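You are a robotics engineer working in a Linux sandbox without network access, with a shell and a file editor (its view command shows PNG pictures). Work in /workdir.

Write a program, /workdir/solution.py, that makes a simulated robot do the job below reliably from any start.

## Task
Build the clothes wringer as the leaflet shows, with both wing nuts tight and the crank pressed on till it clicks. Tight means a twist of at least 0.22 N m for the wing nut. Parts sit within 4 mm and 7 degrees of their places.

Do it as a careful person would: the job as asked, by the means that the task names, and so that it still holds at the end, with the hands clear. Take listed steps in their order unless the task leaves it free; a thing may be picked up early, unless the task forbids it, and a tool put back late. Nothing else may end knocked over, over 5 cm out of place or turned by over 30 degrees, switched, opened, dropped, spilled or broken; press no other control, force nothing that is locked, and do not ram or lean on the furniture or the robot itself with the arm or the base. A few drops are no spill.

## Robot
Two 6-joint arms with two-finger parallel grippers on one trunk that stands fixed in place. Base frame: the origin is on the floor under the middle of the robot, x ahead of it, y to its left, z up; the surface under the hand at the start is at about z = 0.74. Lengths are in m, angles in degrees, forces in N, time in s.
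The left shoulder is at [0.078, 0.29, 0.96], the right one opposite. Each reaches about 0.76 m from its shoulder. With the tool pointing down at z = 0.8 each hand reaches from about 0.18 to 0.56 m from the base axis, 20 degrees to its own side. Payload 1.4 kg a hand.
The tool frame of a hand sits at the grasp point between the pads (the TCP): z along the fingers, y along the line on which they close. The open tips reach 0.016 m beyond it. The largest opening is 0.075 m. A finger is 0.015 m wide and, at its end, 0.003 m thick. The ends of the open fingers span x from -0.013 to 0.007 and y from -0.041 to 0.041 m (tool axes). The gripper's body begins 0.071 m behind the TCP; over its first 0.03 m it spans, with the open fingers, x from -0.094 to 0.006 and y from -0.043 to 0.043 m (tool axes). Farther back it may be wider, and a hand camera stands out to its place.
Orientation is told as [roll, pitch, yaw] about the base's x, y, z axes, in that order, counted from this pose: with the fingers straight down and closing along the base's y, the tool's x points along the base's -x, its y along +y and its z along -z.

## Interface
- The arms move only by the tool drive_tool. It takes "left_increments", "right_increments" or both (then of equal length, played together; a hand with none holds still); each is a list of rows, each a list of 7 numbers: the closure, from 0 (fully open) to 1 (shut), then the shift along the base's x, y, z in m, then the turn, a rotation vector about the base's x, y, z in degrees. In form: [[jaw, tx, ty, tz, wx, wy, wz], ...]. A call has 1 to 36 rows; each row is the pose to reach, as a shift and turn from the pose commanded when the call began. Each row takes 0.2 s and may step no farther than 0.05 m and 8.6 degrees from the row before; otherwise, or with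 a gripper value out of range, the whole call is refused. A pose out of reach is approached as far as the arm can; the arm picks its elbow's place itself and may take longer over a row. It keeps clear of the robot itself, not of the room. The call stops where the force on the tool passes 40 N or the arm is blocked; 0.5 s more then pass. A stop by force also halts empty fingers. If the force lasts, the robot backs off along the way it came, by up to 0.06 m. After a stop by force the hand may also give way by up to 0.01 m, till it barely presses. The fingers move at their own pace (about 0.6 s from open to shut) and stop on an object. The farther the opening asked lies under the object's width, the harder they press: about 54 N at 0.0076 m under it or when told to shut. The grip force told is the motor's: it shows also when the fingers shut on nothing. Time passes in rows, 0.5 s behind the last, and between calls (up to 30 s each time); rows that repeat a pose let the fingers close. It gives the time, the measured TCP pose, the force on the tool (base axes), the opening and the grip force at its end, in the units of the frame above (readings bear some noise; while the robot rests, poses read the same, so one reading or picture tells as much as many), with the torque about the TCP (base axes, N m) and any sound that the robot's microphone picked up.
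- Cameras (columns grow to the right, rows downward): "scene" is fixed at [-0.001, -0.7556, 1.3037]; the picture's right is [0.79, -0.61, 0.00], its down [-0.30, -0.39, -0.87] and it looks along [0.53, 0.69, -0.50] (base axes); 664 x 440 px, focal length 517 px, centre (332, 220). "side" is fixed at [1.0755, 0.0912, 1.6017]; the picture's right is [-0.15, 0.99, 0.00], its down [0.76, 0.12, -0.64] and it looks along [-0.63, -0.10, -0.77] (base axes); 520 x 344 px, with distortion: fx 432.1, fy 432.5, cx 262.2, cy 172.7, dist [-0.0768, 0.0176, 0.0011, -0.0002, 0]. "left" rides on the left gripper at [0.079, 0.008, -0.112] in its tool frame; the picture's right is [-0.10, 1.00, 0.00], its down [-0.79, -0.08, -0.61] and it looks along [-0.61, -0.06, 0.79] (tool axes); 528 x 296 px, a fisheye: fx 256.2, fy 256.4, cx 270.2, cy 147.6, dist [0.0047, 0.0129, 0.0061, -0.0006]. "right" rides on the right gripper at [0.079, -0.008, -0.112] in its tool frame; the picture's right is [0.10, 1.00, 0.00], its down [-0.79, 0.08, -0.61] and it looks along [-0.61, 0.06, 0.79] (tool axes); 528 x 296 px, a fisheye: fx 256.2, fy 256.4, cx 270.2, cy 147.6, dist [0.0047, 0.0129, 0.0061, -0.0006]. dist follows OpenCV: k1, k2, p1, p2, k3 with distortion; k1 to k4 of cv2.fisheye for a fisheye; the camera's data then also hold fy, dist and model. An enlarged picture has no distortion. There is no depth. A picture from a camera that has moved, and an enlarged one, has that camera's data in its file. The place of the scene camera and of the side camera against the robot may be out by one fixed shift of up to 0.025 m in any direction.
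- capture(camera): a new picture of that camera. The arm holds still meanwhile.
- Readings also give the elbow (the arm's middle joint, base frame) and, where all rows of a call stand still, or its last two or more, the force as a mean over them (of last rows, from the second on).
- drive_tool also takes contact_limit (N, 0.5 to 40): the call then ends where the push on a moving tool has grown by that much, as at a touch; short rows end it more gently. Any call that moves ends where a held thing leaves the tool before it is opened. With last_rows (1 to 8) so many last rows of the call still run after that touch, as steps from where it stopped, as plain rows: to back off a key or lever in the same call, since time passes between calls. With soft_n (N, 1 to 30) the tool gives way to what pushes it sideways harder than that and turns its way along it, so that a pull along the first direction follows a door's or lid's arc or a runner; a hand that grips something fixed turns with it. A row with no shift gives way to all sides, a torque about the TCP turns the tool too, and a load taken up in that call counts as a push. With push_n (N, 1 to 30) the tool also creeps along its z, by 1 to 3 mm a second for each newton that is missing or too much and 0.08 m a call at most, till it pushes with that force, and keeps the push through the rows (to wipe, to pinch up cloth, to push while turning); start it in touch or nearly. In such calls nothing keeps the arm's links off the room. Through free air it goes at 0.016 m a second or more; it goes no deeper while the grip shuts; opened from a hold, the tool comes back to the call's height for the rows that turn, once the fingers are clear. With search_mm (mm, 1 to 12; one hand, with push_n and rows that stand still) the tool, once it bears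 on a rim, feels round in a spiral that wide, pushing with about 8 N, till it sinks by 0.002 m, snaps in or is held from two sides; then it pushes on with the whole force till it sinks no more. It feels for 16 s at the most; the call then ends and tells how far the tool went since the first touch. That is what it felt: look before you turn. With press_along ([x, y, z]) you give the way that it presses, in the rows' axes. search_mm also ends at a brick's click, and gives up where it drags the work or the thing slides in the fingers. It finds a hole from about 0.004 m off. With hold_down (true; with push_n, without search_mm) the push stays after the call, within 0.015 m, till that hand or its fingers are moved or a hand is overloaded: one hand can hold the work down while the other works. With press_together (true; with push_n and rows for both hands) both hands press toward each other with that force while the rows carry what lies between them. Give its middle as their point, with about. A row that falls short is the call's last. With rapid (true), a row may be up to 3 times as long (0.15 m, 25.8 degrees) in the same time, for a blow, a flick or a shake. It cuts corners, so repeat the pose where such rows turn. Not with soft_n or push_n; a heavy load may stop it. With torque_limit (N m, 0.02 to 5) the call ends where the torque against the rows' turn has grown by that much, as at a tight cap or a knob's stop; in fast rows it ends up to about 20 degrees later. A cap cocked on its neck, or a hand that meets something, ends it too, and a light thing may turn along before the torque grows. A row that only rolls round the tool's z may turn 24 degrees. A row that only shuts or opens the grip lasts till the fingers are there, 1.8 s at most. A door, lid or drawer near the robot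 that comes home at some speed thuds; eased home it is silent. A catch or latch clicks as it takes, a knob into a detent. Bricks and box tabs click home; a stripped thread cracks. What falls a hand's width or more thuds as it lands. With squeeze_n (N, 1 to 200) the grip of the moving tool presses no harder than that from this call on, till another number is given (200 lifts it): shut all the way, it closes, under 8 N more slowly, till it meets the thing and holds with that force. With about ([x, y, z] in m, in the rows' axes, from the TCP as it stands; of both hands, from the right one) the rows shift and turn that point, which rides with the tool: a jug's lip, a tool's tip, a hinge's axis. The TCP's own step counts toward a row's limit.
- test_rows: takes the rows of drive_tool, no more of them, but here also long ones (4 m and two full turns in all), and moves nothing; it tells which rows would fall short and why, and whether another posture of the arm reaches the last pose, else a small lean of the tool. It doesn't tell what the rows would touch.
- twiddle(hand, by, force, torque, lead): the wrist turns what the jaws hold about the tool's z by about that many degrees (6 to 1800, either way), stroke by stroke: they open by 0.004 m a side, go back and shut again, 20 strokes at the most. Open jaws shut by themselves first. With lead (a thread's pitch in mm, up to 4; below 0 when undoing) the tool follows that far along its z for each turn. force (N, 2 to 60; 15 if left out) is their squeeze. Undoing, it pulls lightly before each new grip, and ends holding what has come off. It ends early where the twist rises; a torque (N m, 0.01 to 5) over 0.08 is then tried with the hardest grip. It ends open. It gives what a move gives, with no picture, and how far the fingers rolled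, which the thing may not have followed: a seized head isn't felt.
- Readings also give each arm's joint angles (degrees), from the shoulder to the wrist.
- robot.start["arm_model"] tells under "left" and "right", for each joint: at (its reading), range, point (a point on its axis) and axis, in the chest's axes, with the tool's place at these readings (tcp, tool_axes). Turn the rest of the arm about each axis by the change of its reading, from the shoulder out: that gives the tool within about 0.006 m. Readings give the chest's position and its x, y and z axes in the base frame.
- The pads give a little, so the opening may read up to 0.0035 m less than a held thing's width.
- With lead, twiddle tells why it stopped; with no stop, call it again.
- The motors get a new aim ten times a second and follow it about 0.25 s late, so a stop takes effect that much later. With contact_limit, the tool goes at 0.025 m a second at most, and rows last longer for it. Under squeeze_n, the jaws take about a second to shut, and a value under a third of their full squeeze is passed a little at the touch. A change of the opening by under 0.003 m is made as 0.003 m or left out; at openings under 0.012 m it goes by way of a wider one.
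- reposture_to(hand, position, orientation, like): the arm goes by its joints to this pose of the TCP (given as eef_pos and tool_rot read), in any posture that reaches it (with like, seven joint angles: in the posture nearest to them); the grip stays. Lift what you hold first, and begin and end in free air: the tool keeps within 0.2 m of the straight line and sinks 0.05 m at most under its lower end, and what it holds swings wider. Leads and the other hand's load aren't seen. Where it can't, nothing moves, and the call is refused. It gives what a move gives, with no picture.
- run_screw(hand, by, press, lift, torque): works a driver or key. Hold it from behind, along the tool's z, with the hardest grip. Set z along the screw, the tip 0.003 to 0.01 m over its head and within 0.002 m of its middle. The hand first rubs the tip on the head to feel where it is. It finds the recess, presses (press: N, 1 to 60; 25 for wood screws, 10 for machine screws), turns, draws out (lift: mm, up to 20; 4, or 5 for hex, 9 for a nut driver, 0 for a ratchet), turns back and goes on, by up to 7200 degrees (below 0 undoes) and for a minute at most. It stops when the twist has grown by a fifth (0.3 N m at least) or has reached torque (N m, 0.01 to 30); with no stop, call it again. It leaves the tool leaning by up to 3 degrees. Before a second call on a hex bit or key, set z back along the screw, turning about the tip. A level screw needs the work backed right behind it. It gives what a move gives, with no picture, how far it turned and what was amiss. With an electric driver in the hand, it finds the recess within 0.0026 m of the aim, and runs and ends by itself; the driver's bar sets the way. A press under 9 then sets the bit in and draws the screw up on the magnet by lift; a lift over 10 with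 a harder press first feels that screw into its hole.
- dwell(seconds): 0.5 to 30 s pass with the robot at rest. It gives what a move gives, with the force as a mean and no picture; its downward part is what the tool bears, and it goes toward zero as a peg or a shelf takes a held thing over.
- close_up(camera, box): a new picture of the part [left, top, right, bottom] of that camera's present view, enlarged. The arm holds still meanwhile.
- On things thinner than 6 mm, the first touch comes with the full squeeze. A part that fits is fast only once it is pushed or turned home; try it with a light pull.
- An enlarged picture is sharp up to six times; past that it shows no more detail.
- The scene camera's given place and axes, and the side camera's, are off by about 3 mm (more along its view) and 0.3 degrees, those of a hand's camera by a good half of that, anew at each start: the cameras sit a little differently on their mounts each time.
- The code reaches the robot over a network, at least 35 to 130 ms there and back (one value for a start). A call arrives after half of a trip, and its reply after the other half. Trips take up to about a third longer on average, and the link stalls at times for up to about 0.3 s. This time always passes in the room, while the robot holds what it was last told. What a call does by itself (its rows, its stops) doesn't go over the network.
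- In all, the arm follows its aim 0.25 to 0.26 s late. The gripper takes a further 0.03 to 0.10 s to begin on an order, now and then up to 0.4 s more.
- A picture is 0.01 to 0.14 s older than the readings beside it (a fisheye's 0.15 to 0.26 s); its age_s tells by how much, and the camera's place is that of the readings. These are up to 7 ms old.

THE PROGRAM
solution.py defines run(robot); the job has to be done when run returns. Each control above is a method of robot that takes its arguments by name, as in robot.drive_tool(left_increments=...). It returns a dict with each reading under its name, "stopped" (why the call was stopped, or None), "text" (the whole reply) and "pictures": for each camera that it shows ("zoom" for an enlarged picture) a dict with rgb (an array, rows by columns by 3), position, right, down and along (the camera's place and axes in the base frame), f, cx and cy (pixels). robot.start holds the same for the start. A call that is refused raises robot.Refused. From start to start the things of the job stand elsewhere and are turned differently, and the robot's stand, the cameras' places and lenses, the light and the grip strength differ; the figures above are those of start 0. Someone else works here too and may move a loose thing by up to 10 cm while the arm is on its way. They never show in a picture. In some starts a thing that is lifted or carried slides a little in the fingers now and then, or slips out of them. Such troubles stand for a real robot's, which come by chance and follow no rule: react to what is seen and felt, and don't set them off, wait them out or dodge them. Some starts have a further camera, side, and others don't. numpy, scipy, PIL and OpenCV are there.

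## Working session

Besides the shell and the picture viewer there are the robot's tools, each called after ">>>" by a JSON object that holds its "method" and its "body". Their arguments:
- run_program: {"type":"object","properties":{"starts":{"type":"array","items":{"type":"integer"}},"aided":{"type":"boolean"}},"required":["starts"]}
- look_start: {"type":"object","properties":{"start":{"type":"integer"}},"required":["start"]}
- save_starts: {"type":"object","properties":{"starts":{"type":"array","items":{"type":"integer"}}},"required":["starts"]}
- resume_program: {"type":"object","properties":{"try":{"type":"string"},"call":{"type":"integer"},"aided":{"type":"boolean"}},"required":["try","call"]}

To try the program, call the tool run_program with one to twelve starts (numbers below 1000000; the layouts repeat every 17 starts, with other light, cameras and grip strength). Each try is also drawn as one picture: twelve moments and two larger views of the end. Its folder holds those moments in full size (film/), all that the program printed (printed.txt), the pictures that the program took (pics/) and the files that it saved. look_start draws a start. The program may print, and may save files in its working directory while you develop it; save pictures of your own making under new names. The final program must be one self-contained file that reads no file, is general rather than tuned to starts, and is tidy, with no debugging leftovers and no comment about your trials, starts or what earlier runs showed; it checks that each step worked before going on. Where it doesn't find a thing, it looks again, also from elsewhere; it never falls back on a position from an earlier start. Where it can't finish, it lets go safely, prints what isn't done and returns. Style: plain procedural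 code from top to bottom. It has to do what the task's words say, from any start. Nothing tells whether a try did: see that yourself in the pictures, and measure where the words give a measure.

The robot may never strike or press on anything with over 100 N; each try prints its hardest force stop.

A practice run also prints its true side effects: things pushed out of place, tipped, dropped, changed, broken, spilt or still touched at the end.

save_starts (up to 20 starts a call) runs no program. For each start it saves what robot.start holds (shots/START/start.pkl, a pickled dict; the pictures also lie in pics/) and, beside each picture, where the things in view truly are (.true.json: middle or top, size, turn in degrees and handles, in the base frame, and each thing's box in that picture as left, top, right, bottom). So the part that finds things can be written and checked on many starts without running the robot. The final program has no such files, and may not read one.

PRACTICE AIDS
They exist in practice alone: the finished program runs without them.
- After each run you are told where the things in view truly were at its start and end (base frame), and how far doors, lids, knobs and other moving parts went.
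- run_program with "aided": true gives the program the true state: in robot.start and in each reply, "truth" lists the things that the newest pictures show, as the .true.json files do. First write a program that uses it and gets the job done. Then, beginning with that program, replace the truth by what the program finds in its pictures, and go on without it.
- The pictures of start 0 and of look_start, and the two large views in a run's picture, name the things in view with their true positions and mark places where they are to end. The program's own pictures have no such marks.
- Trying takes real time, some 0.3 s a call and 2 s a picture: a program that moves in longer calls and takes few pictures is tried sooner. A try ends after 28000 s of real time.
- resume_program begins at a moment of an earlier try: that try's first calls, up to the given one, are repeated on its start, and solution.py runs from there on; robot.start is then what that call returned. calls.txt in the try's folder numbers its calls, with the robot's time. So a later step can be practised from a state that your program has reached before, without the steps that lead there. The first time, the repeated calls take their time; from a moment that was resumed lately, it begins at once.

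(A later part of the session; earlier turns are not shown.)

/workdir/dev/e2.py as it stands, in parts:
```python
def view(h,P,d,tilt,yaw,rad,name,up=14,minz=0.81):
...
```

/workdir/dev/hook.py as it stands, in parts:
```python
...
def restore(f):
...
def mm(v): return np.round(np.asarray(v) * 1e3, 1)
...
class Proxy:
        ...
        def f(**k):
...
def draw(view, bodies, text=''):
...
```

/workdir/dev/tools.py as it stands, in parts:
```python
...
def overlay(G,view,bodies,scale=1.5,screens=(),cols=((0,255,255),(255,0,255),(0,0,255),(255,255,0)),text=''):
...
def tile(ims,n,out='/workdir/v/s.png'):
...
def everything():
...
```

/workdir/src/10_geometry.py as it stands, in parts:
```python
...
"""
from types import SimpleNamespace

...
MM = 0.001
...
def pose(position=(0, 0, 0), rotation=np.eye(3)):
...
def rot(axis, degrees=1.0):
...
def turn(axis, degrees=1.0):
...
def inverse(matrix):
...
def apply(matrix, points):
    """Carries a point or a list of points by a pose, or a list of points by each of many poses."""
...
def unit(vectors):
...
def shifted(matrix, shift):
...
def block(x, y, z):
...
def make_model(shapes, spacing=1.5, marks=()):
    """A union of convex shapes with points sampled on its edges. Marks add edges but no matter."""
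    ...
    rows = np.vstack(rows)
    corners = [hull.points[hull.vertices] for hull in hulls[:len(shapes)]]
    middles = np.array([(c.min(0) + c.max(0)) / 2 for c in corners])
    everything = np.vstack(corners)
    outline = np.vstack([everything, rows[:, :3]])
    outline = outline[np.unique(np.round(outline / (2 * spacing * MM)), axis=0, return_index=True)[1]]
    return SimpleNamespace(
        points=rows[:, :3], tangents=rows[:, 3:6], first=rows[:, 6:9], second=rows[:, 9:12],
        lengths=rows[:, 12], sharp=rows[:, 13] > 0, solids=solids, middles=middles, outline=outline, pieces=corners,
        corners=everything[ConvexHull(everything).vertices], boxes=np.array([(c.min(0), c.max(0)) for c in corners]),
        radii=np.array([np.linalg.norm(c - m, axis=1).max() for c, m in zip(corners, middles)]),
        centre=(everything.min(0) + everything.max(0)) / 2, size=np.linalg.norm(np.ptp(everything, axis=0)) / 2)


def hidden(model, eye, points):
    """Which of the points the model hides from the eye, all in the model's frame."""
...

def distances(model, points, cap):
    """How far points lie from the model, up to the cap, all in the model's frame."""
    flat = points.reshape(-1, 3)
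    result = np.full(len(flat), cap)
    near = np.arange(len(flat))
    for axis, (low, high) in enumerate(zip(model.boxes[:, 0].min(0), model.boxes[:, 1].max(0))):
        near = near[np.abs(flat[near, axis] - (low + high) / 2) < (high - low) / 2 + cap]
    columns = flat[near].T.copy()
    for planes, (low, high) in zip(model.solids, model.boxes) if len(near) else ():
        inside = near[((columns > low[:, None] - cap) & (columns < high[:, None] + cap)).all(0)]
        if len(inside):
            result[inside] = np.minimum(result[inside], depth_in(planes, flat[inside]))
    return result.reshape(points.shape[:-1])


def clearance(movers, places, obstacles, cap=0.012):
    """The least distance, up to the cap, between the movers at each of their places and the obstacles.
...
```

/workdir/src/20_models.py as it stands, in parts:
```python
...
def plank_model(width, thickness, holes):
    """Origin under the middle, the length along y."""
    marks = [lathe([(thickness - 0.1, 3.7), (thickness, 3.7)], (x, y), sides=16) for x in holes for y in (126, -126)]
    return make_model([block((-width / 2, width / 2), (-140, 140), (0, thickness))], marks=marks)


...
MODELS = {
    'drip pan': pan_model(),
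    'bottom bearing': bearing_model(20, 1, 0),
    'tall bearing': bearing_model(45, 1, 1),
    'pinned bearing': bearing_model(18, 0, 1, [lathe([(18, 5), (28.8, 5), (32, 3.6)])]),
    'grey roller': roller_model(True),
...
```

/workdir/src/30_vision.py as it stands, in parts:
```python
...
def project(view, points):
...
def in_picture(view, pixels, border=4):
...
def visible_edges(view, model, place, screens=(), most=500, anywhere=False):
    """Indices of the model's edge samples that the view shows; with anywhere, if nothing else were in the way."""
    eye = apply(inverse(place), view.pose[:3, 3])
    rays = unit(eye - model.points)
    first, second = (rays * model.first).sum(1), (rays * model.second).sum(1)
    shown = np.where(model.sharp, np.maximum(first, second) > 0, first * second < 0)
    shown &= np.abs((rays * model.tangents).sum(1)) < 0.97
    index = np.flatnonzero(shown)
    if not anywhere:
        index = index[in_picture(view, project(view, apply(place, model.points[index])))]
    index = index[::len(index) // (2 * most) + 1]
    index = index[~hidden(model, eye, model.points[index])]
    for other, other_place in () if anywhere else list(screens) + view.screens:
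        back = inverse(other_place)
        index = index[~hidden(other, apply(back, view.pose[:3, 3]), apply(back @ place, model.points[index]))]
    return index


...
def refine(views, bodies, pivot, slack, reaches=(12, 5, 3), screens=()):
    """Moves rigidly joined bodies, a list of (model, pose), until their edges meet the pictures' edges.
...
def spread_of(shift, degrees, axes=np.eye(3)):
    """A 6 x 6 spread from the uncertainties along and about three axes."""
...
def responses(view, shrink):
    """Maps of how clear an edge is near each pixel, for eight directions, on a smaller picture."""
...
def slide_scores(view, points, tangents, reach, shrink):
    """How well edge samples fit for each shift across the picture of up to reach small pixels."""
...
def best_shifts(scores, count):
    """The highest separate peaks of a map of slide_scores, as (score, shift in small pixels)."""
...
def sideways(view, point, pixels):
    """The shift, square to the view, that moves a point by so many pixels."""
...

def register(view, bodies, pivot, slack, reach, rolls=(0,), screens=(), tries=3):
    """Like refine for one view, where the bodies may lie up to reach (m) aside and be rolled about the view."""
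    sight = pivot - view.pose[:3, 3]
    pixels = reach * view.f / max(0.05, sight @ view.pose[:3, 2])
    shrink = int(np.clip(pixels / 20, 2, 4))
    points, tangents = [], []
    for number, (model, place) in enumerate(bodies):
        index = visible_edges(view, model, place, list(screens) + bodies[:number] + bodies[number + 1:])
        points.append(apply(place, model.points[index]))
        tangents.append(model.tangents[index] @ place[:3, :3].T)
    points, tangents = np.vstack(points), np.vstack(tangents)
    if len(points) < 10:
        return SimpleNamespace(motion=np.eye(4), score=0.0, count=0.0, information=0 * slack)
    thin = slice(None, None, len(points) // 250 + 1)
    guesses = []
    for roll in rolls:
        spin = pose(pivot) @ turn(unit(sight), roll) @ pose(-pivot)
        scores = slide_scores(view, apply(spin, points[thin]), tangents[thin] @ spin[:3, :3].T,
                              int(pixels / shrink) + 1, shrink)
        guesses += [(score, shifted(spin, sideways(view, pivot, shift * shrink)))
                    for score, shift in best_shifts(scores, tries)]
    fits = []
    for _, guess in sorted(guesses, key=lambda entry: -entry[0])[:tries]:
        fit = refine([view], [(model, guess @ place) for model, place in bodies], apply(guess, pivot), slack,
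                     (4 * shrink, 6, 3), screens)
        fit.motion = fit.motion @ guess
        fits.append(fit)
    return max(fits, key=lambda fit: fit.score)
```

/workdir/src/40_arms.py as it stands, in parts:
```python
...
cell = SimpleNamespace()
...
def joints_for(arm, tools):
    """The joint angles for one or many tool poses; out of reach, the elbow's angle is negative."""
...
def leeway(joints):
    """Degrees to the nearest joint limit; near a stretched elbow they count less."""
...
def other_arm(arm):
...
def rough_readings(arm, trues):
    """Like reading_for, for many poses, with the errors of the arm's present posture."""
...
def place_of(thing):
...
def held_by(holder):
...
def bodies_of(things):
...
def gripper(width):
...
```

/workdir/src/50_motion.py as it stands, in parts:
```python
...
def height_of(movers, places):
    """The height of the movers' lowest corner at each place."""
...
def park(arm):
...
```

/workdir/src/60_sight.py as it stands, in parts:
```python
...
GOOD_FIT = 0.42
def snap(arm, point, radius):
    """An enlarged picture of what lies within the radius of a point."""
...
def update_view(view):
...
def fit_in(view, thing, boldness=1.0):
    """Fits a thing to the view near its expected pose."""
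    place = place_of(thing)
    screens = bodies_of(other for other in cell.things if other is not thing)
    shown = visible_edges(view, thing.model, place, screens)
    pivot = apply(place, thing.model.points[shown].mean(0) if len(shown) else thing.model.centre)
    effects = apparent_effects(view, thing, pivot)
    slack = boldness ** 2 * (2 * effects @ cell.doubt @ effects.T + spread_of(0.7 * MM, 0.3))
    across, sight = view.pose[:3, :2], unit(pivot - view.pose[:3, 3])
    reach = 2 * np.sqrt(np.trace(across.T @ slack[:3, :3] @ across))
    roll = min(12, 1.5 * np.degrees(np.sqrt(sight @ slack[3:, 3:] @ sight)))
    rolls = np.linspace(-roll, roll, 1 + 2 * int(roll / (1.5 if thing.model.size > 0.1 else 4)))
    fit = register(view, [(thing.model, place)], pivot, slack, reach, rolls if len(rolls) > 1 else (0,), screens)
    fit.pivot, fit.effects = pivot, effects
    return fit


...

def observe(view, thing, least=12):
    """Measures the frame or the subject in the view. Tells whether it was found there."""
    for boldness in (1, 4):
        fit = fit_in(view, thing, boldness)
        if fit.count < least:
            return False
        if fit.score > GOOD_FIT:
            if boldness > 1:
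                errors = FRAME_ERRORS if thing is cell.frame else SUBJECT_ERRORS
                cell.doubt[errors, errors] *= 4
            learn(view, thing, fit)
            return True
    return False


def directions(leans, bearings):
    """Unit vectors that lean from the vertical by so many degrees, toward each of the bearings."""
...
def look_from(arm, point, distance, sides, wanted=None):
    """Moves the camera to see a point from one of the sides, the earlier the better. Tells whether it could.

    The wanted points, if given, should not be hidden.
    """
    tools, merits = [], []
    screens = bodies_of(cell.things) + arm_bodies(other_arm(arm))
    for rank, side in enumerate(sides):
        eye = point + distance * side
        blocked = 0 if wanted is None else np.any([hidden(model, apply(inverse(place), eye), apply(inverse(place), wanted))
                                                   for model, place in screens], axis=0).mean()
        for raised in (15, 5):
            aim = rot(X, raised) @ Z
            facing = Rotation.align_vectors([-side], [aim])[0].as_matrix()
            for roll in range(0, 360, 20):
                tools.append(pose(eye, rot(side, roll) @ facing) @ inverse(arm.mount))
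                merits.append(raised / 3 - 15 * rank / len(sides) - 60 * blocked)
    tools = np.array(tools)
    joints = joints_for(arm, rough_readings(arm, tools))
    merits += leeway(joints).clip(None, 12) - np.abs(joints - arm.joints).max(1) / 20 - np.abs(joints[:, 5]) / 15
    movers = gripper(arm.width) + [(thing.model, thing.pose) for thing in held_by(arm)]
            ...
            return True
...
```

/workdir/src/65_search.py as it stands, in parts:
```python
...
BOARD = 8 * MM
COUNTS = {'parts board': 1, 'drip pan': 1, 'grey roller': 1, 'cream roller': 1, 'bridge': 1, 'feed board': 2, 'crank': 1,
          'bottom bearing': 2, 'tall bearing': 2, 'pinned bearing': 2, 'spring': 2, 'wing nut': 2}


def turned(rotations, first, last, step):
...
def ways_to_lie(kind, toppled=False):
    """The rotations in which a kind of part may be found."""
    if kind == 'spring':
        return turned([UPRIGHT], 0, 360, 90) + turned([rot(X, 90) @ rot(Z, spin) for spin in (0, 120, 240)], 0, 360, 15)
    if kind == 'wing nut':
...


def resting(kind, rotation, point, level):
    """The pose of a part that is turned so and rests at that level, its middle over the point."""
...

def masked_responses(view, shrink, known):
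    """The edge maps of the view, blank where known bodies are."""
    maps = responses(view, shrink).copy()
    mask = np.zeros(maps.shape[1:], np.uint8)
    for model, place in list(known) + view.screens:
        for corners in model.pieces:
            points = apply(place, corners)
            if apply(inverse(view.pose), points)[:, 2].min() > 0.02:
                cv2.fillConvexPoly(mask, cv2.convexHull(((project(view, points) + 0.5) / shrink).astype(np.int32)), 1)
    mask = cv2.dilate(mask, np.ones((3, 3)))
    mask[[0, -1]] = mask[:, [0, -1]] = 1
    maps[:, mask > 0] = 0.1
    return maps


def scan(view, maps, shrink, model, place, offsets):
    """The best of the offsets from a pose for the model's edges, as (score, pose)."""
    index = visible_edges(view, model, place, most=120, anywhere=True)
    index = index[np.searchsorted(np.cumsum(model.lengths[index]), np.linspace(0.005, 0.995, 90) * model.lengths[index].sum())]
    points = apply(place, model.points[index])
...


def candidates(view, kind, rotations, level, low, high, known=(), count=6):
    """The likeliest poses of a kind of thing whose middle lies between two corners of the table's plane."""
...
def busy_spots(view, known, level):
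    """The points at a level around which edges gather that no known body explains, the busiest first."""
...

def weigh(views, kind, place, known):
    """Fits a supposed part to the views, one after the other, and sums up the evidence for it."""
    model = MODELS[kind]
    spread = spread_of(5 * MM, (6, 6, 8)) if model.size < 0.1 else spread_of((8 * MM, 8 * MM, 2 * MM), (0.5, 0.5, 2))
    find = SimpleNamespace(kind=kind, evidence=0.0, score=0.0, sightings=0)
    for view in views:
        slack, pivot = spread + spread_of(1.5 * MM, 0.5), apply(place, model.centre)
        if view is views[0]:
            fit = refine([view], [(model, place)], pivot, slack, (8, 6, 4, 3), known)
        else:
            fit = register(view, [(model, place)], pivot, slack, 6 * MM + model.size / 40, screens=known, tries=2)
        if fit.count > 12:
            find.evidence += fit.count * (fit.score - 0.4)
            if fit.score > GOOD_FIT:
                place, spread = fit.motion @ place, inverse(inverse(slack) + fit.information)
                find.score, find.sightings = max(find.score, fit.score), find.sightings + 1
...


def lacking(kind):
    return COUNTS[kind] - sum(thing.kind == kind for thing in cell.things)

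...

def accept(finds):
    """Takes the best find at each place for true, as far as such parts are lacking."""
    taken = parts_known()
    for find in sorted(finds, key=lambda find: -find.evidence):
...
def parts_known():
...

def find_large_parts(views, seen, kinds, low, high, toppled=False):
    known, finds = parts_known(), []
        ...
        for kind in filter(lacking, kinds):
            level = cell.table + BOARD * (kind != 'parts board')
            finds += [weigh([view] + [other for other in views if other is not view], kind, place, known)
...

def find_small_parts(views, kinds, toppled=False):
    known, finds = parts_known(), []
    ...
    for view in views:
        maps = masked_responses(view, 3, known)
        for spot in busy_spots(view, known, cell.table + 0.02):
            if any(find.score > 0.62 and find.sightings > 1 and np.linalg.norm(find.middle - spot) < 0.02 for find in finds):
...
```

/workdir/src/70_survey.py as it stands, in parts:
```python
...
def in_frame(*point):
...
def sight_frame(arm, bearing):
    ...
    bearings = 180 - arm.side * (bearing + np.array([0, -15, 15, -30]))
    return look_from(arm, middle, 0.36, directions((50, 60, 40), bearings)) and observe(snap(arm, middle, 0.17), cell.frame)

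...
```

View /workdir/v/s.png

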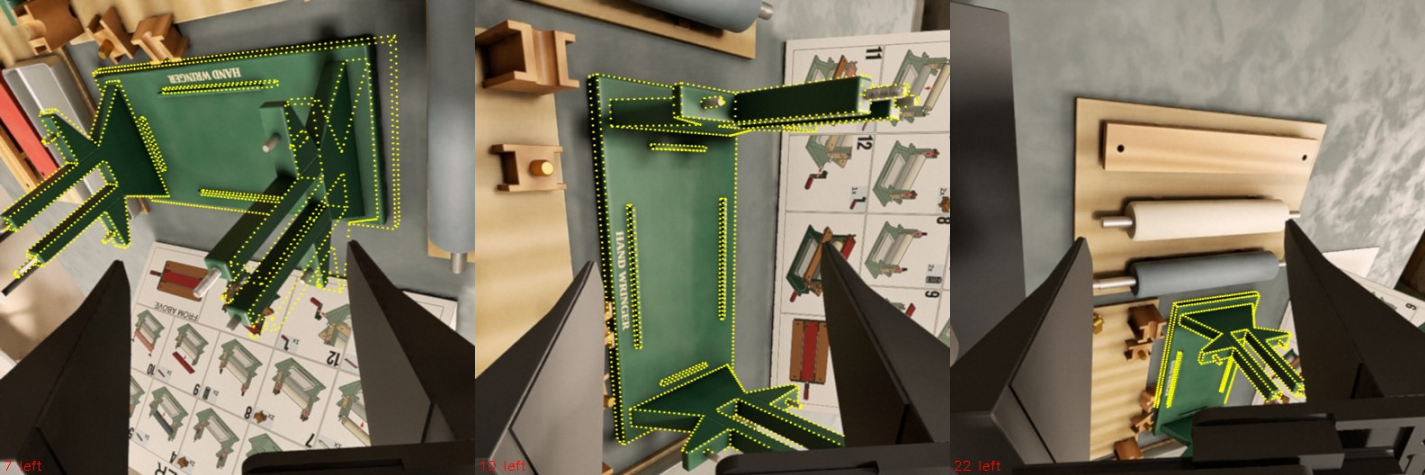

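```bash
cd /workdir && python3 - <<'E'
s=open('src/30_vision.py').read()
a=s.index('def register')
s=s[:a]+'''def either_way(span, step):
    return np.arange(-round(min(span / step, 4)), round(min(span / step, 4)) + 1) * step


def register(view, body, pivot, slack, screens=(), tries=3):
    """Like refine for one body in one view, where it may lie as far off as the slack allows."""
    model, place = body
    index = visible_edges(view, model, place, screens)
    if len(index) < 10:
        return SimpleNamespace(motion=np.eye(4), score=0.0, count=0.0, information=0 * slack)
    index = index[::len(index) // 250 + 1]
    points, tangents = apply(place, model.points[index]), model.tangents[index] @ place[:3, :3].T
    across, sight = view.pose[:3, :2], unit(pivot - view.pose[:3, 3])
    depth = max(0.05, apply(inverse(view.pose), pivot)[2])
    reach = min(120, 2 * np.sqrt(np.trace(across.T @ slack[:3, :3] @ across)) * view.f / depth)
    shrink = int(np.clip(reach / 20, 2, 4))
    step = 3 * shrink / (1 + np.percentile(np.linalg.norm(project(view, points) - project(view, pivot), axis=1), 80))
    guesses = []
    for roll in either_way(1.5 * np.sqrt(sight @ slack[3:, 3:] @ sight), step):
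        for farther in either_way(2 * np.sqrt(sight @ slack[:3, :3] @ sight), step * depth):
            start = pose(pivot + farther * sight) @ turn(sight, np.degrees(roll)) @ pose(-pivot)
            scores = slide_scores(view, apply(start, points), tangents @ start[:3, :3].T, int(reach / shrink) + 1, shrink)
            guesses += [(score, shifted(start, sideways(view, pivot, shift * shrink))) for score, shift in best_shifts(scores, tries)]
    fits = []
    for _, guess in sorted(guesses, key=lambda entry: -entry[0])[:tries]:
        fit = refine([view], [(model, guess @ place)], apply(guess, pivot), slack, (5 * shrink, 3 * shrink, 4, 3), screens)
        fit.motion = fit.motion @ guess
        fits.append(fit)
    return max(fits, key=lambda fit: fit.score)
'''
open('src/30_vision.py','w').write(s)
s=open('src/60_sight.py').read()
a=s.index('    across, sight = view.pose');b=s.index('    fit.pivot, fit.effects')
s=s[:a]+'    fit = register(view, (thing.model, place), pivot, slack, screens)\n'+s[b:]
s=s.replace('''def observe(view, thing, least=12):''','''def observe(view, thing, least=12, good=GOOD_FIT):''').replace("        if fit.score > GOOD_FIT:\n            if boldness","        if fit.score > good:\n            if boldness")
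open('src/60_sight.py','w').write(s)
s=open('src/70_survey.py').read()
s=s.replace("observe(snap(arm, middle, 0.17), cell.frame)","observe(snap(arm, middle, 0.17), cell.frame, good=0.58)")
open('src/70_survey.py','w').write(s)
s=open('src/65_search.py').read()
s=s.replace("register(view, [(model, place)], pivot, slack, 6 * MM + model.size / 40, screens=known, tries=2)","register(view, (model, place), pivot, slack + spread_of(model.size / 60, 0), known, tries=2)")
s=s.replace("            find.evidence += fit.count * (fit.score - 0.4)\n","            find.evidence += fit.count * (fit.score - 0.4) + holes_seen(view, model, fit.motion @ place)\n")
s=s.replace('''def weigh(''','''def holes_seen(view, model, place):
    """Evidence from whether a plank's holes look dark; its straight edges alone could be those of any board."""
    evidence = 0.0
    for hole in model.holes:
        pixels = project(view, apply(place, hole + np.outer((0, -0.07), hole * Y)))
        if in_picture(view, pixels).all():
            inside, beside = (view.tones[round(row), round(column)].mean() for column, row in pixels)
            evidence += 100 * (np.clip(beside - inside, 0, 0.5) - 0.2)
    return evidence


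def weigh(''')
a=s.index('def masked_responses');b=s.index('def scan')
s=s[:a]+'''def masked_responses(view, shrink, known):
    """The edge maps of the view, blank at known bodies; of large ones, on which parts may lie, only at their edges."""
    maps = responses(view, shrink).copy()
    mask = np.zeros(maps.shape[1:], np.uint8)
    for model, place in list(known) + view.screens:
        if model.size > 0.1:
            pixels = project(view, apply(place, model.points[visible_edges(view, model, place, most=3000)]))
            mask[tuple((pixels[:, ::-1] / shrink).astype(int).T)] = 1
        for corners in model.pieces if model.size <= 0.1 else ():
            points = apply(place, corners)
            if apply(inverse(view.pose), points)[:, 2].min() > 0.02:
                cv2.fillConvexPoly(mask, cv2.convexHull(((project(view, points) + 0.5) / shrink).astype(np.int32)), 1)
    mask = cv2.dilate(mask, np.ones((2 * round(4 / shrink) + 1,) * 2))
    mask[[0, -1]] = mask[:, [0, -1]] = 1
    maps[:, mask > 0] = 0.1
    return maps


'''+s[b:]
s=s.replace("level = cell.table + BOARD * (kind != 'parts board')","level = cell.table + BOARD * (0 if kind == 'parts board' else 2 if len(MODELS[kind].holes) else 1)")
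open('src/65_search.py','w').write(s)
s=open('src/20_models.py').read()
s=s.replace("    return make_model([block((-width / 2, width / 2), (-140, 140), (0, thickness))], marks=marks)","    model = make_model([block((-width / 2, width / 2), (-140, 140), (0, thickness))], marks=marks)\n    model.holes = block(holes, (126, -126), (thickness,)) * MM\n    return model")
open('src/20_models.py','w').write(s)
s=open('src/10_geometry.py').read()
s=s.replace("solids=solids, middles=middles, outline=outline, pieces=corners,","solids=solids, middles=middles, outline=outline, pieces=corners, holes=(),")
open('src/10_geometry.py','w').write(s)
E
cat > dev/t8.py <<'E'
import sys;sys.path.insert(0,'/workdir/dev')
from tools import *
g=everything();globals().update(g)
for s,n in((9,7),(15,7),(15,14),(2,14),(8,7)):
    v=restore(f'runs/010_start{s}/st/{n:04d}.pkl')['views'][0];t=time.time();f=fit_in(v,cell.frame);print(s,n,round(f.score,2),round(time.time()-t,1))
E
python3 dev/t8.py; (python3 dev/t7.py 7 2 15 > /tmp/a.txt) & python3 dev/t7.py 6 8 9; wait; cat /tmp/a.txt
```

```text
9 7 0.75 0.4
15 7 0.76 0.4
15 14 0.74 0.3
2 14 0.74 0.3
8 7 0.73 0.4
6 time 6.2 34.8 283 lacking ['spring']
   rejected [('tall bearing', 24, array([-101.1,   40. ,   31.7])), ('wing nut', 16, array([-218.9,  -60.2,    6.1]))]
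8 time 6.7 30.7 238 lacking []
   cream roller [-66.4 299.3  30.1] cream roller [-6.4  3.3  0.1]
   rejected [('bottom bearing', 10, array([-144.3, -161.3,   22. ])), ('bottom bearing', 8, array([-219.7, -202.5,   15.9]))]
9 time 6.3 34.8 258 lacking []
   drip pan [ -10.6 -238.1   30.1] drip pan [-10.6  -1.1  11.1]
   spring [-252.    52.4   14.8] coil spring [-2.  -2.6  6.8] ev54 s0.57 n3
   rejected [('tall bearing', 11, array([-197. , -202.5,   28.6])), ('bottom bearing', 11, array([-120.4, -172.2,   19.7]))]
7 time 6.5 36.0 262 lacking []
   rejected [('tall bearing', 14, array([-156.6,  148. ,   27.5])), ('tall bearing', 13, array([-207.8,  165. ,   31.1]))]
2 time 6.8 28.1 212 lacking ['feed board']
   rejected [('tall bearing', 18, array([-179.7,  198. ,   36.6])), ('tall bearing', 9, array([-154. ,  203.9,   32.4]))]
15 time 6.5 31.3 218 lacking []
   feed board [-69.9 388.5  22.1] feed board [-9.9 13.5  1.1]
   cream roller [-69.2 307.5  31.7] cream roller [-9.2 11.5  1.7]
   drip pan [  -2.7 -244.1   18.7] drip pan [-2.7 -7.1 -0.3]
   spring [-258.2   64.5   12.5] coil spring [-6.2 -1.5  4.5] ev32 s0.57 n3
   rejected [('bottom bearing', 9, array([-119.8, -171.1,   17.7])), ('pinned bearing', 6, array([-126.4, -174.2,   19.2]))]
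```

```bash
cd /workdir && cat > dev/t9.py <<'E'
import sys;sys.path.insert(0,'/workdir/dev')
from tools import *
g=everything();globals().update(g)
V=restore(f'runs/010_start6/survey.pkl')['views']
for v in V: update_view(v)
known=parts_known();steps=np.arange(-15,16,1.5)*MM;ims=[]
for k in(1,2,5):
    v=V[k];maps=masked_responses(v,3,known);spot=in_frame(-.088,.049,.02)
    sc=sorted([scan(v,maps,3,MODELS['spring'],resting('spring',r,spot,cell.table+.006),block(steps,steps,(0,))) for r in ways_to_lie('spring')],key=lambda e:-e[0])[:3]
    F=[weigh([v]+[V[j] for j in(1,2,5) if j!=k],'spring',p,known) for s,p in sc]
    print([round(float(s),2) for s,p in sc],[(round(f.evidence),round(f.score,2)) for f in F])
    c=project(v,spot).astype(int);im=cv2.copyMakeBorder(overlay(g,v,[(MODELS['spring'],F[0].place)],3,screens=known),200,200,200,200,0);ims.append(im[c[1]*3:c[1]*3+400,c[0]*3:c[0]*3+400])
V=restore(f'runs/010_start2/survey.pkl')['views'];f=cell.frame.pose[:2,3]
for v in V: update_view(v)
for k,lo,hi in((0,(-.16,.15),(.06,.5)),(3,(-.24,-.5),(.06,-.15))):
    F=[weigh([V[k]],'feed board',p,known) for p in candidates(V[k],'feed board',ways_to_lie('feed board'),cell.table+.016,f+lo,f+hi,parts_known())]
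    print([(round(x.evidence),round(x.score,2),mm(apply(inverse(cell.frame.pose),x.middle))) for x in F]);ims.append(cv2.resize(draw(V[k],[(MODELS['feed board'],x.place) for x in F[:1]]),(400,400)))
tile(ims,5)
E
python3 dev/t9.py
```

```text
[0.32, 0.32, 0.32] [(-7, 0.0), (-1, 0.0), (-2, 0.0)]
[0.32, 0.32, 0.32] [(-1, 0.0), (-1, 0.0), (-7, 0.0)]
[0.3, 0.27, 0.27] [(-8, 0.0), (-11, 0.0), (-8, 0.0)]
[(41, np.float64(0.64), array([-91.7, 217.1,  22. ])), (41, np.float64(0.64), array([-91.6, 217.3,  22.1])), (-15, np.float64(0.59), array([ -8. , 216.3,  21.7])), (55, np.float64(0.6), array([-25. , 217.3,  23. ])), (-15, np.float64(0.61), array([-17.7, 296.7,  19.3])), (-12, np.float64(0.61), array([-90.9, 296.5,  19.2]))]
[(81, np.float64(0.79), array([ -60.8, -433.3,   21.2])), (80, np.float64(0.78), array([ -60.9, -433.3,   21.3])), (-13, np.float64(0.61), array([  10.7, -433.7,   20.4])), (-13, np.float64(0.61), array([  11.1, -433.7,   20.5])), (33, np.float64(0.59), array([-113.1, -433.4,   19.8])), (-40, 0.0, array([ -61.1, -357.3,   20.8]))]
```

View /workdir/v/s.png

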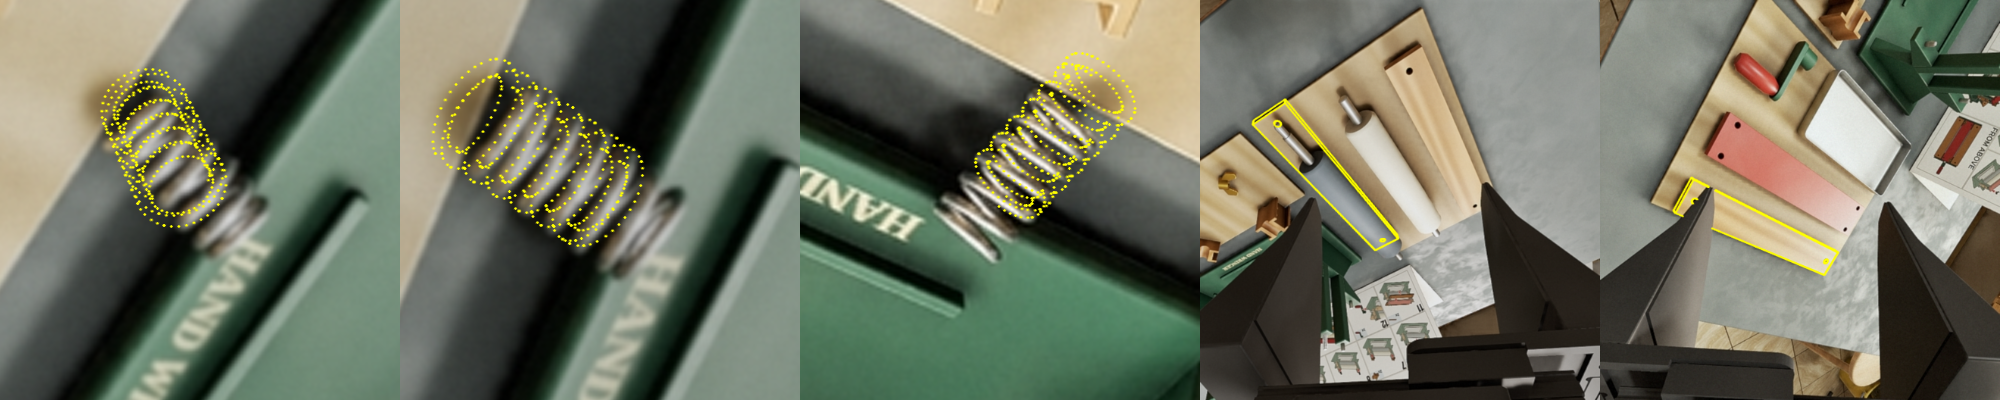

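```bash
cd /workdir && python3 - <<'E'
s=open('src/65_search.py').read()
s=s.replace("turned([rot(X, 90) @ rot(Z, spin) for spin in (0, 120, 240)], 0, 360, 15)","turned([rot(X, lean) @ rot(Z, spin) for lean in (90, 58) for spin in (0, 120, 240)], 0, 360, 15)")
s=s.replace('''        pixels = project(view, apply(place, hole + np.outer((0, -0.07), hole * Y)))
        if in_picture(view, pixels).all():
            inside, beside = (view.tones[round(row), round(column)].mean() for column, row in pixels)
            evidence += 100 * (np.clip(beside - inside, 0, 0.5) - 0.2)
''','''        points = apply(place, np.vstack([hole, hole + block((-5, 5), (-5, 5), (0,)) * MM]))
        pixels = project(view, points)
        if in_picture(view, pixels).all() and not screened(view.screens, view.pose[:3, 3], points).any():
            inside, *around = (view.tones[round(row), round(column)].mean() for column, row in pixels)
            evidence += 100 * (np.clip(min(around) - inside, 0, 0.5) - 0.25)
''')
a=s.index('def find_large_parts');b=s.index('def find_small_parts')
s=s[:a]+'''def find_large_parts(views, kinds, middle, reach, toppled=False):
    """Looks for the planks last: when other parts are known, their straight edges mislead less."""
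    for some in ([kind for kind in kinds if kind not in PLANKS], [kind for kind in kinds if kind in PLANKS]):
        known, finds = parts_known(), []
        for view in views:
            for kind in filter(lacking, some):
                level = cell.table + BOARD * (0 if kind == 'parts board' else 1 + (kind in PLANKS))
                finds += [weigh([view] + [other for other in views if other is not view], kind, place, known)
                          for place in candidates(view, kind, ways_to_lie(kind, toppled), level,
                                                  middle[:2] - reach, middle[:2] + reach, known)]
        accept(finds)


'''+s[b:]
s=s.replace("    accept(finds)\n    return finds\n","    accept(finds)\n")
s=s.replace('''COUNTS = {'parts board': 1, 'drip pan': 1, 'grey roller': 1, 'cream roller': 1, 'bridge': 1, 'feed board': 2, 'crank': 1,
          'bottom bearing': 2, 'tall bearing': 2, 'pinned bearing': 2, 'spring': 2, 'wing nut': 2}
''','''PLANKS = ('bridge', 'feed board')
LARGE_PARTS = ('drip pan', 'grey roller', 'cream roller', 'crank', *PLANKS)
SMALL_PARTS = ('bottom bearing', 'tall bearing', 'pinned bearing', 'spring', 'wing nut')
''')
s=s.replace("return COUNTS[kind] - sum(","return 1 + (kind in SMALL_PARTS or kind == 'feed board') - sum(")
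open('src/65_search.py','w').write(s)
s=open('src/10_geometry.py').read()
s=s.replace('''def distances(''','''def screened(bodies, eye, points):
    """Which of the points any of the bodies, a list of (model, pose), hides from the eye."""
    result = np.zeros(len(points), bool)
    for model, place in bodies:
        back = inverse(place)
        result[~result] = hidden(model, apply(back, eye), apply(back, points[~result]))
    return result


def distances(''')
open('src/10_geometry.py','w').write(s)
s=open('src/30_vision.py').read()
s=s.replace('''    for other, other_place in () if anywhere else list(screens) + view.screens:
        back = inverse(other_place)
        index = index[~hidden(other, apply(back, view.pose[:3, 3]), apply(back @ place, model.points[index]))]
    return index
''','''    if not anywhere:
        index = index[~screened(list(screens) + view.screens, view.pose[:3, 3], apply(place, model.points[index]))]
    return index
''')
open('src/30_vision.py','w').write(s)
s=open('src/60_sight.py').read()
s=s.replace('''np.any([hidden(model, apply(inverse(place), eye), apply(inverse(place), wanted))
                                                   for model, place in screens], axis=0).mean()''','screened(screens, eye, wanted).mean()')
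open('src/60_sight.py','w').write(s)
s=open('src/70_survey.py').read()
s+='''

def views_of(arm, point, distance, radius, leans, bearing):
    """A list with one view of a point from above, or an empty one if the camera can't get there."""
    if not look_from(arm, point, distance, directions(leans, 180 - arm.side * (bearing + np.array([0, -20, 20, -45, 45, 80])))):
        return []
    view = snap(arm, point, radius)
    observe(view, cell.frame, least=40, good=0.55)
    return [view]


def survey():
    """Finds the loose parts, which are laid out beside the frame and before it."""
    beside, before = [], []
    for arm in cell.arms:
        beside.append(views_of(arm, in_frame(-0.08, 0.31 * arm.side, 0.02), 0.47, 0.25, (35, 45, 25), 10)
                      + views_of(arm, in_frame(-0.17, 0.29 * arm.side, 0.02), 0.34, 0.17, (20, 30, 10), -10))
        before += views_of(arm, in_frame(-0.17, 0.12 * arm.side, 0.02), 0.3, 0.115, (20, 30, 10), 30)
        before += views_of(arm, in_frame(-0.17, 0, 0.02), 0.3, 0.115, (30, 20, 40), 50)
        park(arm)
    for view in sum(beside, before):
        update_view(view)
    find_large_parts(before, ['parts board'], in_frame(-0.165, 0, 0), 0.06)
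    for arm, views in zip(cell.arms, beside):
        find_large_parts(views, LARGE_PARTS, in_frame(-0.07, 0.32 * arm.side, 0), 0.17)
    find_small_parts(before, SMALL_PARTS)
    search(in_frame(-0.17, 0, 0))


def forget_gone(views):
    """Forgets the loose parts that the views should show but don't."""
    for thing in held_by(None):
        if thing.kind in SMALL_PARTS + LARGE_PARTS:
            others = bodies_of(other for other in cell.things if other is not thing)
            middle = apply(thing.pose, thing.model.centre)
            showing = [view for view in views if in_picture(view, project(view, middle), 60)
                       and not screened(others + view.screens, view.pose[:3, 3], middle[None])[0]]
            if len(showing) > 1 and not any(weigh([view], thing.kind, thing.pose, others, False).sightings for view in showing):
                forget(thing)


def forget(thing):
    cell.things = [other for other in cell.things if other is not thing]
    cell.subject = None


def search(near):
    """Looks for the parts that are lacking, from a point outward, over all the table in reach."""
    spots = block(np.arange(0.27, 0.7, 0.14), np.arange(-0.56, 0.6, 0.16), (cell.table + 0.02,))
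    spots = spots[np.argsort(np.linalg.norm(spots - near, axis=1))]
    for spot in [np.r_[near[:2], cell.table + 0.02], *spots]:
        small, large = (list(filter(lacking, kinds)) for kinds in (SMALL_PARTS, LARGE_PARTS))
        if not small + large:
            break
        arm = min(cell.arms, key=lambda arm: np.linalg.norm(arm.foot - spot) + len(held_by(arm)))
        park(other_arm(arm))
        distance, radius = (0.3, 0.125) if small else (0.42, 0.23)
        views = views_of(arm, spot, distance, radius, (20, 30, 10, 45), -10) + views_of(arm, spot, distance, radius, (35, 45, 25), 50)
        forget_gone(views)
        for toppled in (False, True):
            find_small_parts(views, SMALL_PARTS, toppled)
        find_large_parts(views, LARGE_PARTS, spot, 0.17, True)
'''
open('src/70_survey.py','w').write(s)
s=open('src/65_search.py').read()
s=s.replace("def weigh(views, kind, place, known):","def weigh(views, kind, place, known, in_line=True):").replace("        if view is views[0]:\n","        if in_line and view is views[0]:\n")
s=s.replace('''and sums up the evidence for it."""''','''and sums up the evidence for it.

    In line means that the pose already matches the first view.
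    """''')
s=s.replace("        maps = masked_responses(view, 3, known)\n        for spot in busy_spots(view, known, cell.table + 0.02):","        maps = masked_responses(view, 3, known)\n        for spot in busy_spots(view, known, cell.table + 0.02) if any(map(lacking, kinds)) else ():")
open('src/65_search.py','w').write(s)
E
cat > src/75_grips.py <<'E'


# ---------------------------------------------------------------- choosing grips
# A grip is the tool's pose in the part's frame. Grips and the postures that they ask for are given
# costs, which grow as reach, room or hold get scarce and are infinite where these are lacking.

PAD_SPOT = np.array([-1, 0, 7]) * MM
PAD = np.array([(x, 0, z) for z in np.arange(15, -10, -2) for x in np.arange(5.5, 0.9 * (z - 16), -2)]) * MM
SLACK = 3 * MM


def pinches(kind):
    """The ways to pinch a part, in mm: the closing axis, the width, the points between the pads and a cost."""
    spokes = [rot(Y, angle) @ X for angle in range(0, 180, 15)]
    if 'bearing' in kind:
        height = {'bottom bearing': 20, 'tall bearing': 45, 'pinned bearing': 18}[kind]
        levels = [level for level in (3, 8, 14, 22, 31, 37, 42) if level <= height] + [height - 2] * (height < 25)
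        return [(Y, 27, block((-11, -4, 4, 11), (0,), levels), 0), (X, 37.8, block((0,), (-11.6, 11.6), levels[::2]), 2)]
    if 'roller' in kind:
        return [(spoke, 44, block((0,), (-25, 0, 25), (0,)) + out * np.cross(spoke, Y), 0) for spoke in spokes for out in (-4, 4)]
    if kind == 'spring':
        return [(rot(X, 90) @ spoke, 16.6, block((0,), (0,), (3, 8, 15.3, 22.6, 27.6)), 0) for spoke in spokes]
    if kind in PLANKS:
        width, thickness = (56, 12) if kind == 'bridge' else (46, 10)
        inward, middle = width / 2 - 13, (thickness / 2,)
        return [(X, width, block((0,), (-132, -120, -90, -60, -30, 0, 30, 60, 90, 120, 132), (thickness - 3,)), 0),
                (Z, thickness, block((-inward, inward), (-80, -40, 0, 40, 80), middle), 0),
                (Z, thickness, block((-17, -13, 13, 17), (-131, -125, 125, 131), middle), 0)]
    if kind == 'wing nut':
        return [(X, 35.5, block((0,), (0,), (13, 16)), 0), (Y, 4, block((-13.5, 13.5), (0,), (15, 18)), 0.5),
                (Y, 15.6, block((0,), (0,), (6, 9)), 0.5)]
    if kind == 'crank':
        return ([(spoke, 22.2, block((0,), (-28, -40), (-55.5,)), 0) for spoke in spokes[::2]]
                + [(spoke, 21, block((0,), (4, 9), (0,)), 0) for spoke in spokes[::2]]
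                + [(Y, 5.6, block((0,), (-2.8,), (-22, -30)), 0), (X, 21, block((0,), (-2.8,), (-18, -30)), 0)])
    return [(X, 0.8, block((-49.6, 49.6), (-40, -20, 0, 20, 40), (13,)), 0)]


@cache
def grips_of(kind):
    """All grips on a kind of part, with their widths and costs."""
    model = MODELS[kind]
    solid = make_model([corners / MM for corners in model.pieces], 9)
    rows = []
    for axis, width, points, cost in pinches(kind):
        first = unit(np.cross(axis, Y if abs(axis[1]) < 0.5 and kind != 'spring' else Z))
        rotations = [rot(axis, angle) @ np.column_stack([np.cross(side * axis, first), side * axis, first])
                     for side in (1, -1) for angle in range(0, 360, 10)]
        poses = np.array([pose(point * MM - rotation @ PAD_SPOT, rotation) for point in points for rotation in rotations])
        touch = np.minimum(*(distances(solid, apply(poses, PAD + side * (width / 2 - 0.4) * MM * Y), MM) < 0.3 * MM
                             for side in (1, -1)))
        area = 4 * touch.sum(1) + 1e-9
        middle = apply(inverse(poses), model.centre[None])[:, 0] - 4 * touch @ PAD / area[:, None]
        costs = cost + 50 / area + (np.linalg.norm(middle, axis=1) / (0.035 if 'roller' in kind else 0.08)) ** 2
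        free = clearance(gripper(width * MM + 2 * SLACK), poses, [(solid, np.eye(4))], SLACK) > SLACK - MM
        rows += [(place, width * MM, cost) for place, cost, good in zip(poses, costs, free & (area > 25)) if good]
    return SimpleNamespace(**dict(zip(('poses', 'widths', 'costs'), map(np.array, zip(*rows)))))


def some_of(grips, index):
    return SimpleNamespace(poses=grips.poses[index], widths=grips.widths[index], costs=grips.costs[index])


def grip_on(thing):
    """The present grip on a held part, as a set of one."""
    return SimpleNamespace(poses=inverse(thing.pose)[None], widths=np.array([thing.width]), costs=np.zeros(1))


def symmetries(kind):
    """The motions that leave a part the same as far as its use goes."""
    if kind in ('crank', 'grey roller'):
        ends = [np.eye(4)]
    else:
        ends = [np.eye(4), turn(X if kind == 'spring' else Z, 180)]
    if 'roller' in kind or kind == 'spring':
        spins = [turn(Z if kind == 'spring' else Y, angle) for angle in range(0, 360, 15)]
    else:
        spins = [np.eye(4), turn(X, 180)] if kind == 'tall bearing' else [np.eye(4)]
    middle = pose(MODELS[kind].centre * Z * (kind != 'crank'))
    return np.array([middle @ end @ spin @ inverse(middle) for end in ends for spin in spins])


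def reach_costs(arm, tools, ways=()):
    """What it costs the arm to reach the tool poses, and these shifted by each of the ways."""
    readings = rough_readings(arm, tools)
    room = np.min([leeway(joints_for(arm, readings + way)) for way in [0, *map(as_shift, ways)]], axis=0)
    return np.where(room > 2, 8 / (room.clip(2) + 1), np.inf)


def as_shift(ways):
    """Shifts in a form that can be added to poses."""
    ways = np.asarray(ways)
    shifts = np.zeros(ways.shape[:-1] + (4, 4))
    shifts[..., :3, 3] = ways
    return shifts


def room_costs(tools, widths, obstacles, floor):
    """What the gripper's nearness to the obstacles and the floor costs, with its jaws a little wider than the widths."""
    _, some, back = np.unique(np.column_stack([np.round(tools.reshape(-1, 16), 4) + 0.0, widths]), axis=0,
                              return_index=True, return_inverse=True)
    tools, widths, room = tools[some], widths[some], np.zeros(len(some))
    for width in np.unique(widths):
        index = np.flatnonzero(widths == width)
        parts = gripper(width + 2 * SLACK)
        room[index] = np.minimum(2 * (height_of(parts[:2], tools[index]) - floor) + MM,
                                 (height_of(parts[2:], tools[index]) - cell.table - BOARD) / 2)
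        for movers, share in ((parts[:2], 1), (parts[2:], 0.5)):
            index = index[room[index] > 0]
            room[index] = np.minimum(room[index], share * clearance(movers, tools[index], obstacles, 8 * MM / share))
    return np.where(room > 0, 6 * MM / (room.clip(0) + MM), np.inf)[back.ravel()]


def costs_at(arm, grips, places, obstacles, floor, ways=(), extra=0.0):
    """The costs of the grips (rows) on a part at each of the places (columns).

    Without ways, the hand comes along its own axis and leaves upward.
    """
    tools = (places[None] @ grips.poses[:, None]).reshape(-1, 4, 4)
    costs = reach_costs(arm, tools, ways or (-0.045 * tools[:, :3, 2], 0.04 * Z)) + (extra + np.zeros((len(grips.poses), len(places)))).ravel()
    index = np.flatnonzero(costs < np.inf)
    costs[index] += room_costs(tools[index], np.repeat(grips.widths, len(places))[index], obstacles, floor)
    return costs.reshape(len(grips.poses), len(places))


def obstacles_for(thing):
    return bodies_of(other for other in cell.things if other is not thing and other.holder not in cell.arms) + cell.fixtures


def floor_under(model, place):
    return np.clip(apply(place, model.corners)[:, 2].min(), cell.table, cell.table + BOARD)


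def pick_costs(arm, thing, grips):
    place = place_of(thing)
    return grips.costs + costs_at(arm, grips, place[None], obstacles_for(thing), floor_under(thing.model, place))[:, 0]


def seat_costs(arm, thing, grips, seat):
    """For each grip, the least cost of bringing the part to its seat, and the pose in which to let go of it."""
    options = [(cell.frame.pose @ place @ symmetry, cost, height) for place, cost, height in seat.releases
               for symmetry in symmetries(thing.kind)]
    costs = np.full((len(grips.poses), len(options)), np.inf)
    way = cell.frame.pose[:3, :3] @ seat.way
    for height in sorted({height for _, _, height in options}):
        columns = [number for number, option in enumerate(options) if option[2] == height]
        extra = np.array([options[number][1] for number in columns])
        rows = np.flatnonzero(costs.min(1) > extra.min() + 2)
        costs[np.ix_(rows, columns)] = costs_at(
            arm, some_of(grips, rows), np.array([options[number][0] for number in columns]), obstacles_for(thing),
            cell.table, [-way * (seat.mouth + 0.015 - height)], extra)
    return costs.min(1), [options[number] for number in costs.argmin(1)]
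E
sed -i 's/^from types import SimpleNamespace/from functools import cache\nfrom types import SimpleNamespace/' src/10_geometry.py
cat > dev/t10.py <<'E'
import sys;sys.path.insert(0,'/workdir/dev')
from tools import *
g=everything();globals().update(g)
for k in SMALL_PARTS+LARGE_PARTS:
    t=time.time();G=grips_of(k);print(k,len(G.costs),{round(w*1e3,1):(int((G.widths==w).sum()),np.percentile(G.costs[G.widths==w],(0,50,100)).round(1).tolist()) for w in np.unique(G.widths)},round(time.time()-t,1))
E
python3 dev/t10.py
```

```text
bottom bearing 1440 {np.float64(27.0): (1152, [0.1, 0.2, 0.7]), np.float64(37.8): (288, [2.5, 2.8, 3.4])} 0.1
tall bearing 2592 {np.float64(27.0): (2016, [0.1, 0.2, 0.6]), np.float64(37.8): (576, [2.3, 2.7, 3.5])} 0.2
pinned bearing 1440 {np.float64(27.0): (1152, [0.1, 0.2, 0.6]), np.float64(37.8): (288, [2.5, 2.9, 3.4])} 0.1
spring 4320 {np.float64(16.6): (4320, [0.3, 0.5, 1.1])} 0.2
wing nut 356 {np.float64(4.0): (68, [0.7, 1.0, 1.3]), np.float64(15.6): (144, [1.2, 1.2, 1.8]), np.float64(35.5): (144, [0.7, 1.0, 1.4])} 0.0
drip pan 80 {np.float64(0.8): (80, [0.5, 0.6, 0.9])} 0.1
grey roller 2376 {np.float64(44.0): (2376, [0.2, 0.6, 2.0])} 0.6
cream roller 2448 {np.float64(44.0): (2448, [0.2, 0.9, 1.1])} 0.6
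crank 927 {np.float64(5.6): (41, [0.2, 0.2, 0.2]), np.float64(21.0): (292, [0.3, 0.6, 0.9]), np.float64(22.2): (594, [0.3, 0.5, 0.8])} 0.2
bridge 1636 {np.float64(12.0): (1120, [0.1, 2.7, 3.0]), np.float64(56.0): (516, [0.2, 1.6, 3.1])} 0.1
feed board 1688 {np.float64(10.0): (1172, [0.1, 2.7, 3.0]), np.float64(46.0): (516, [0.2, 1.6, 3.2])} 0.1
```

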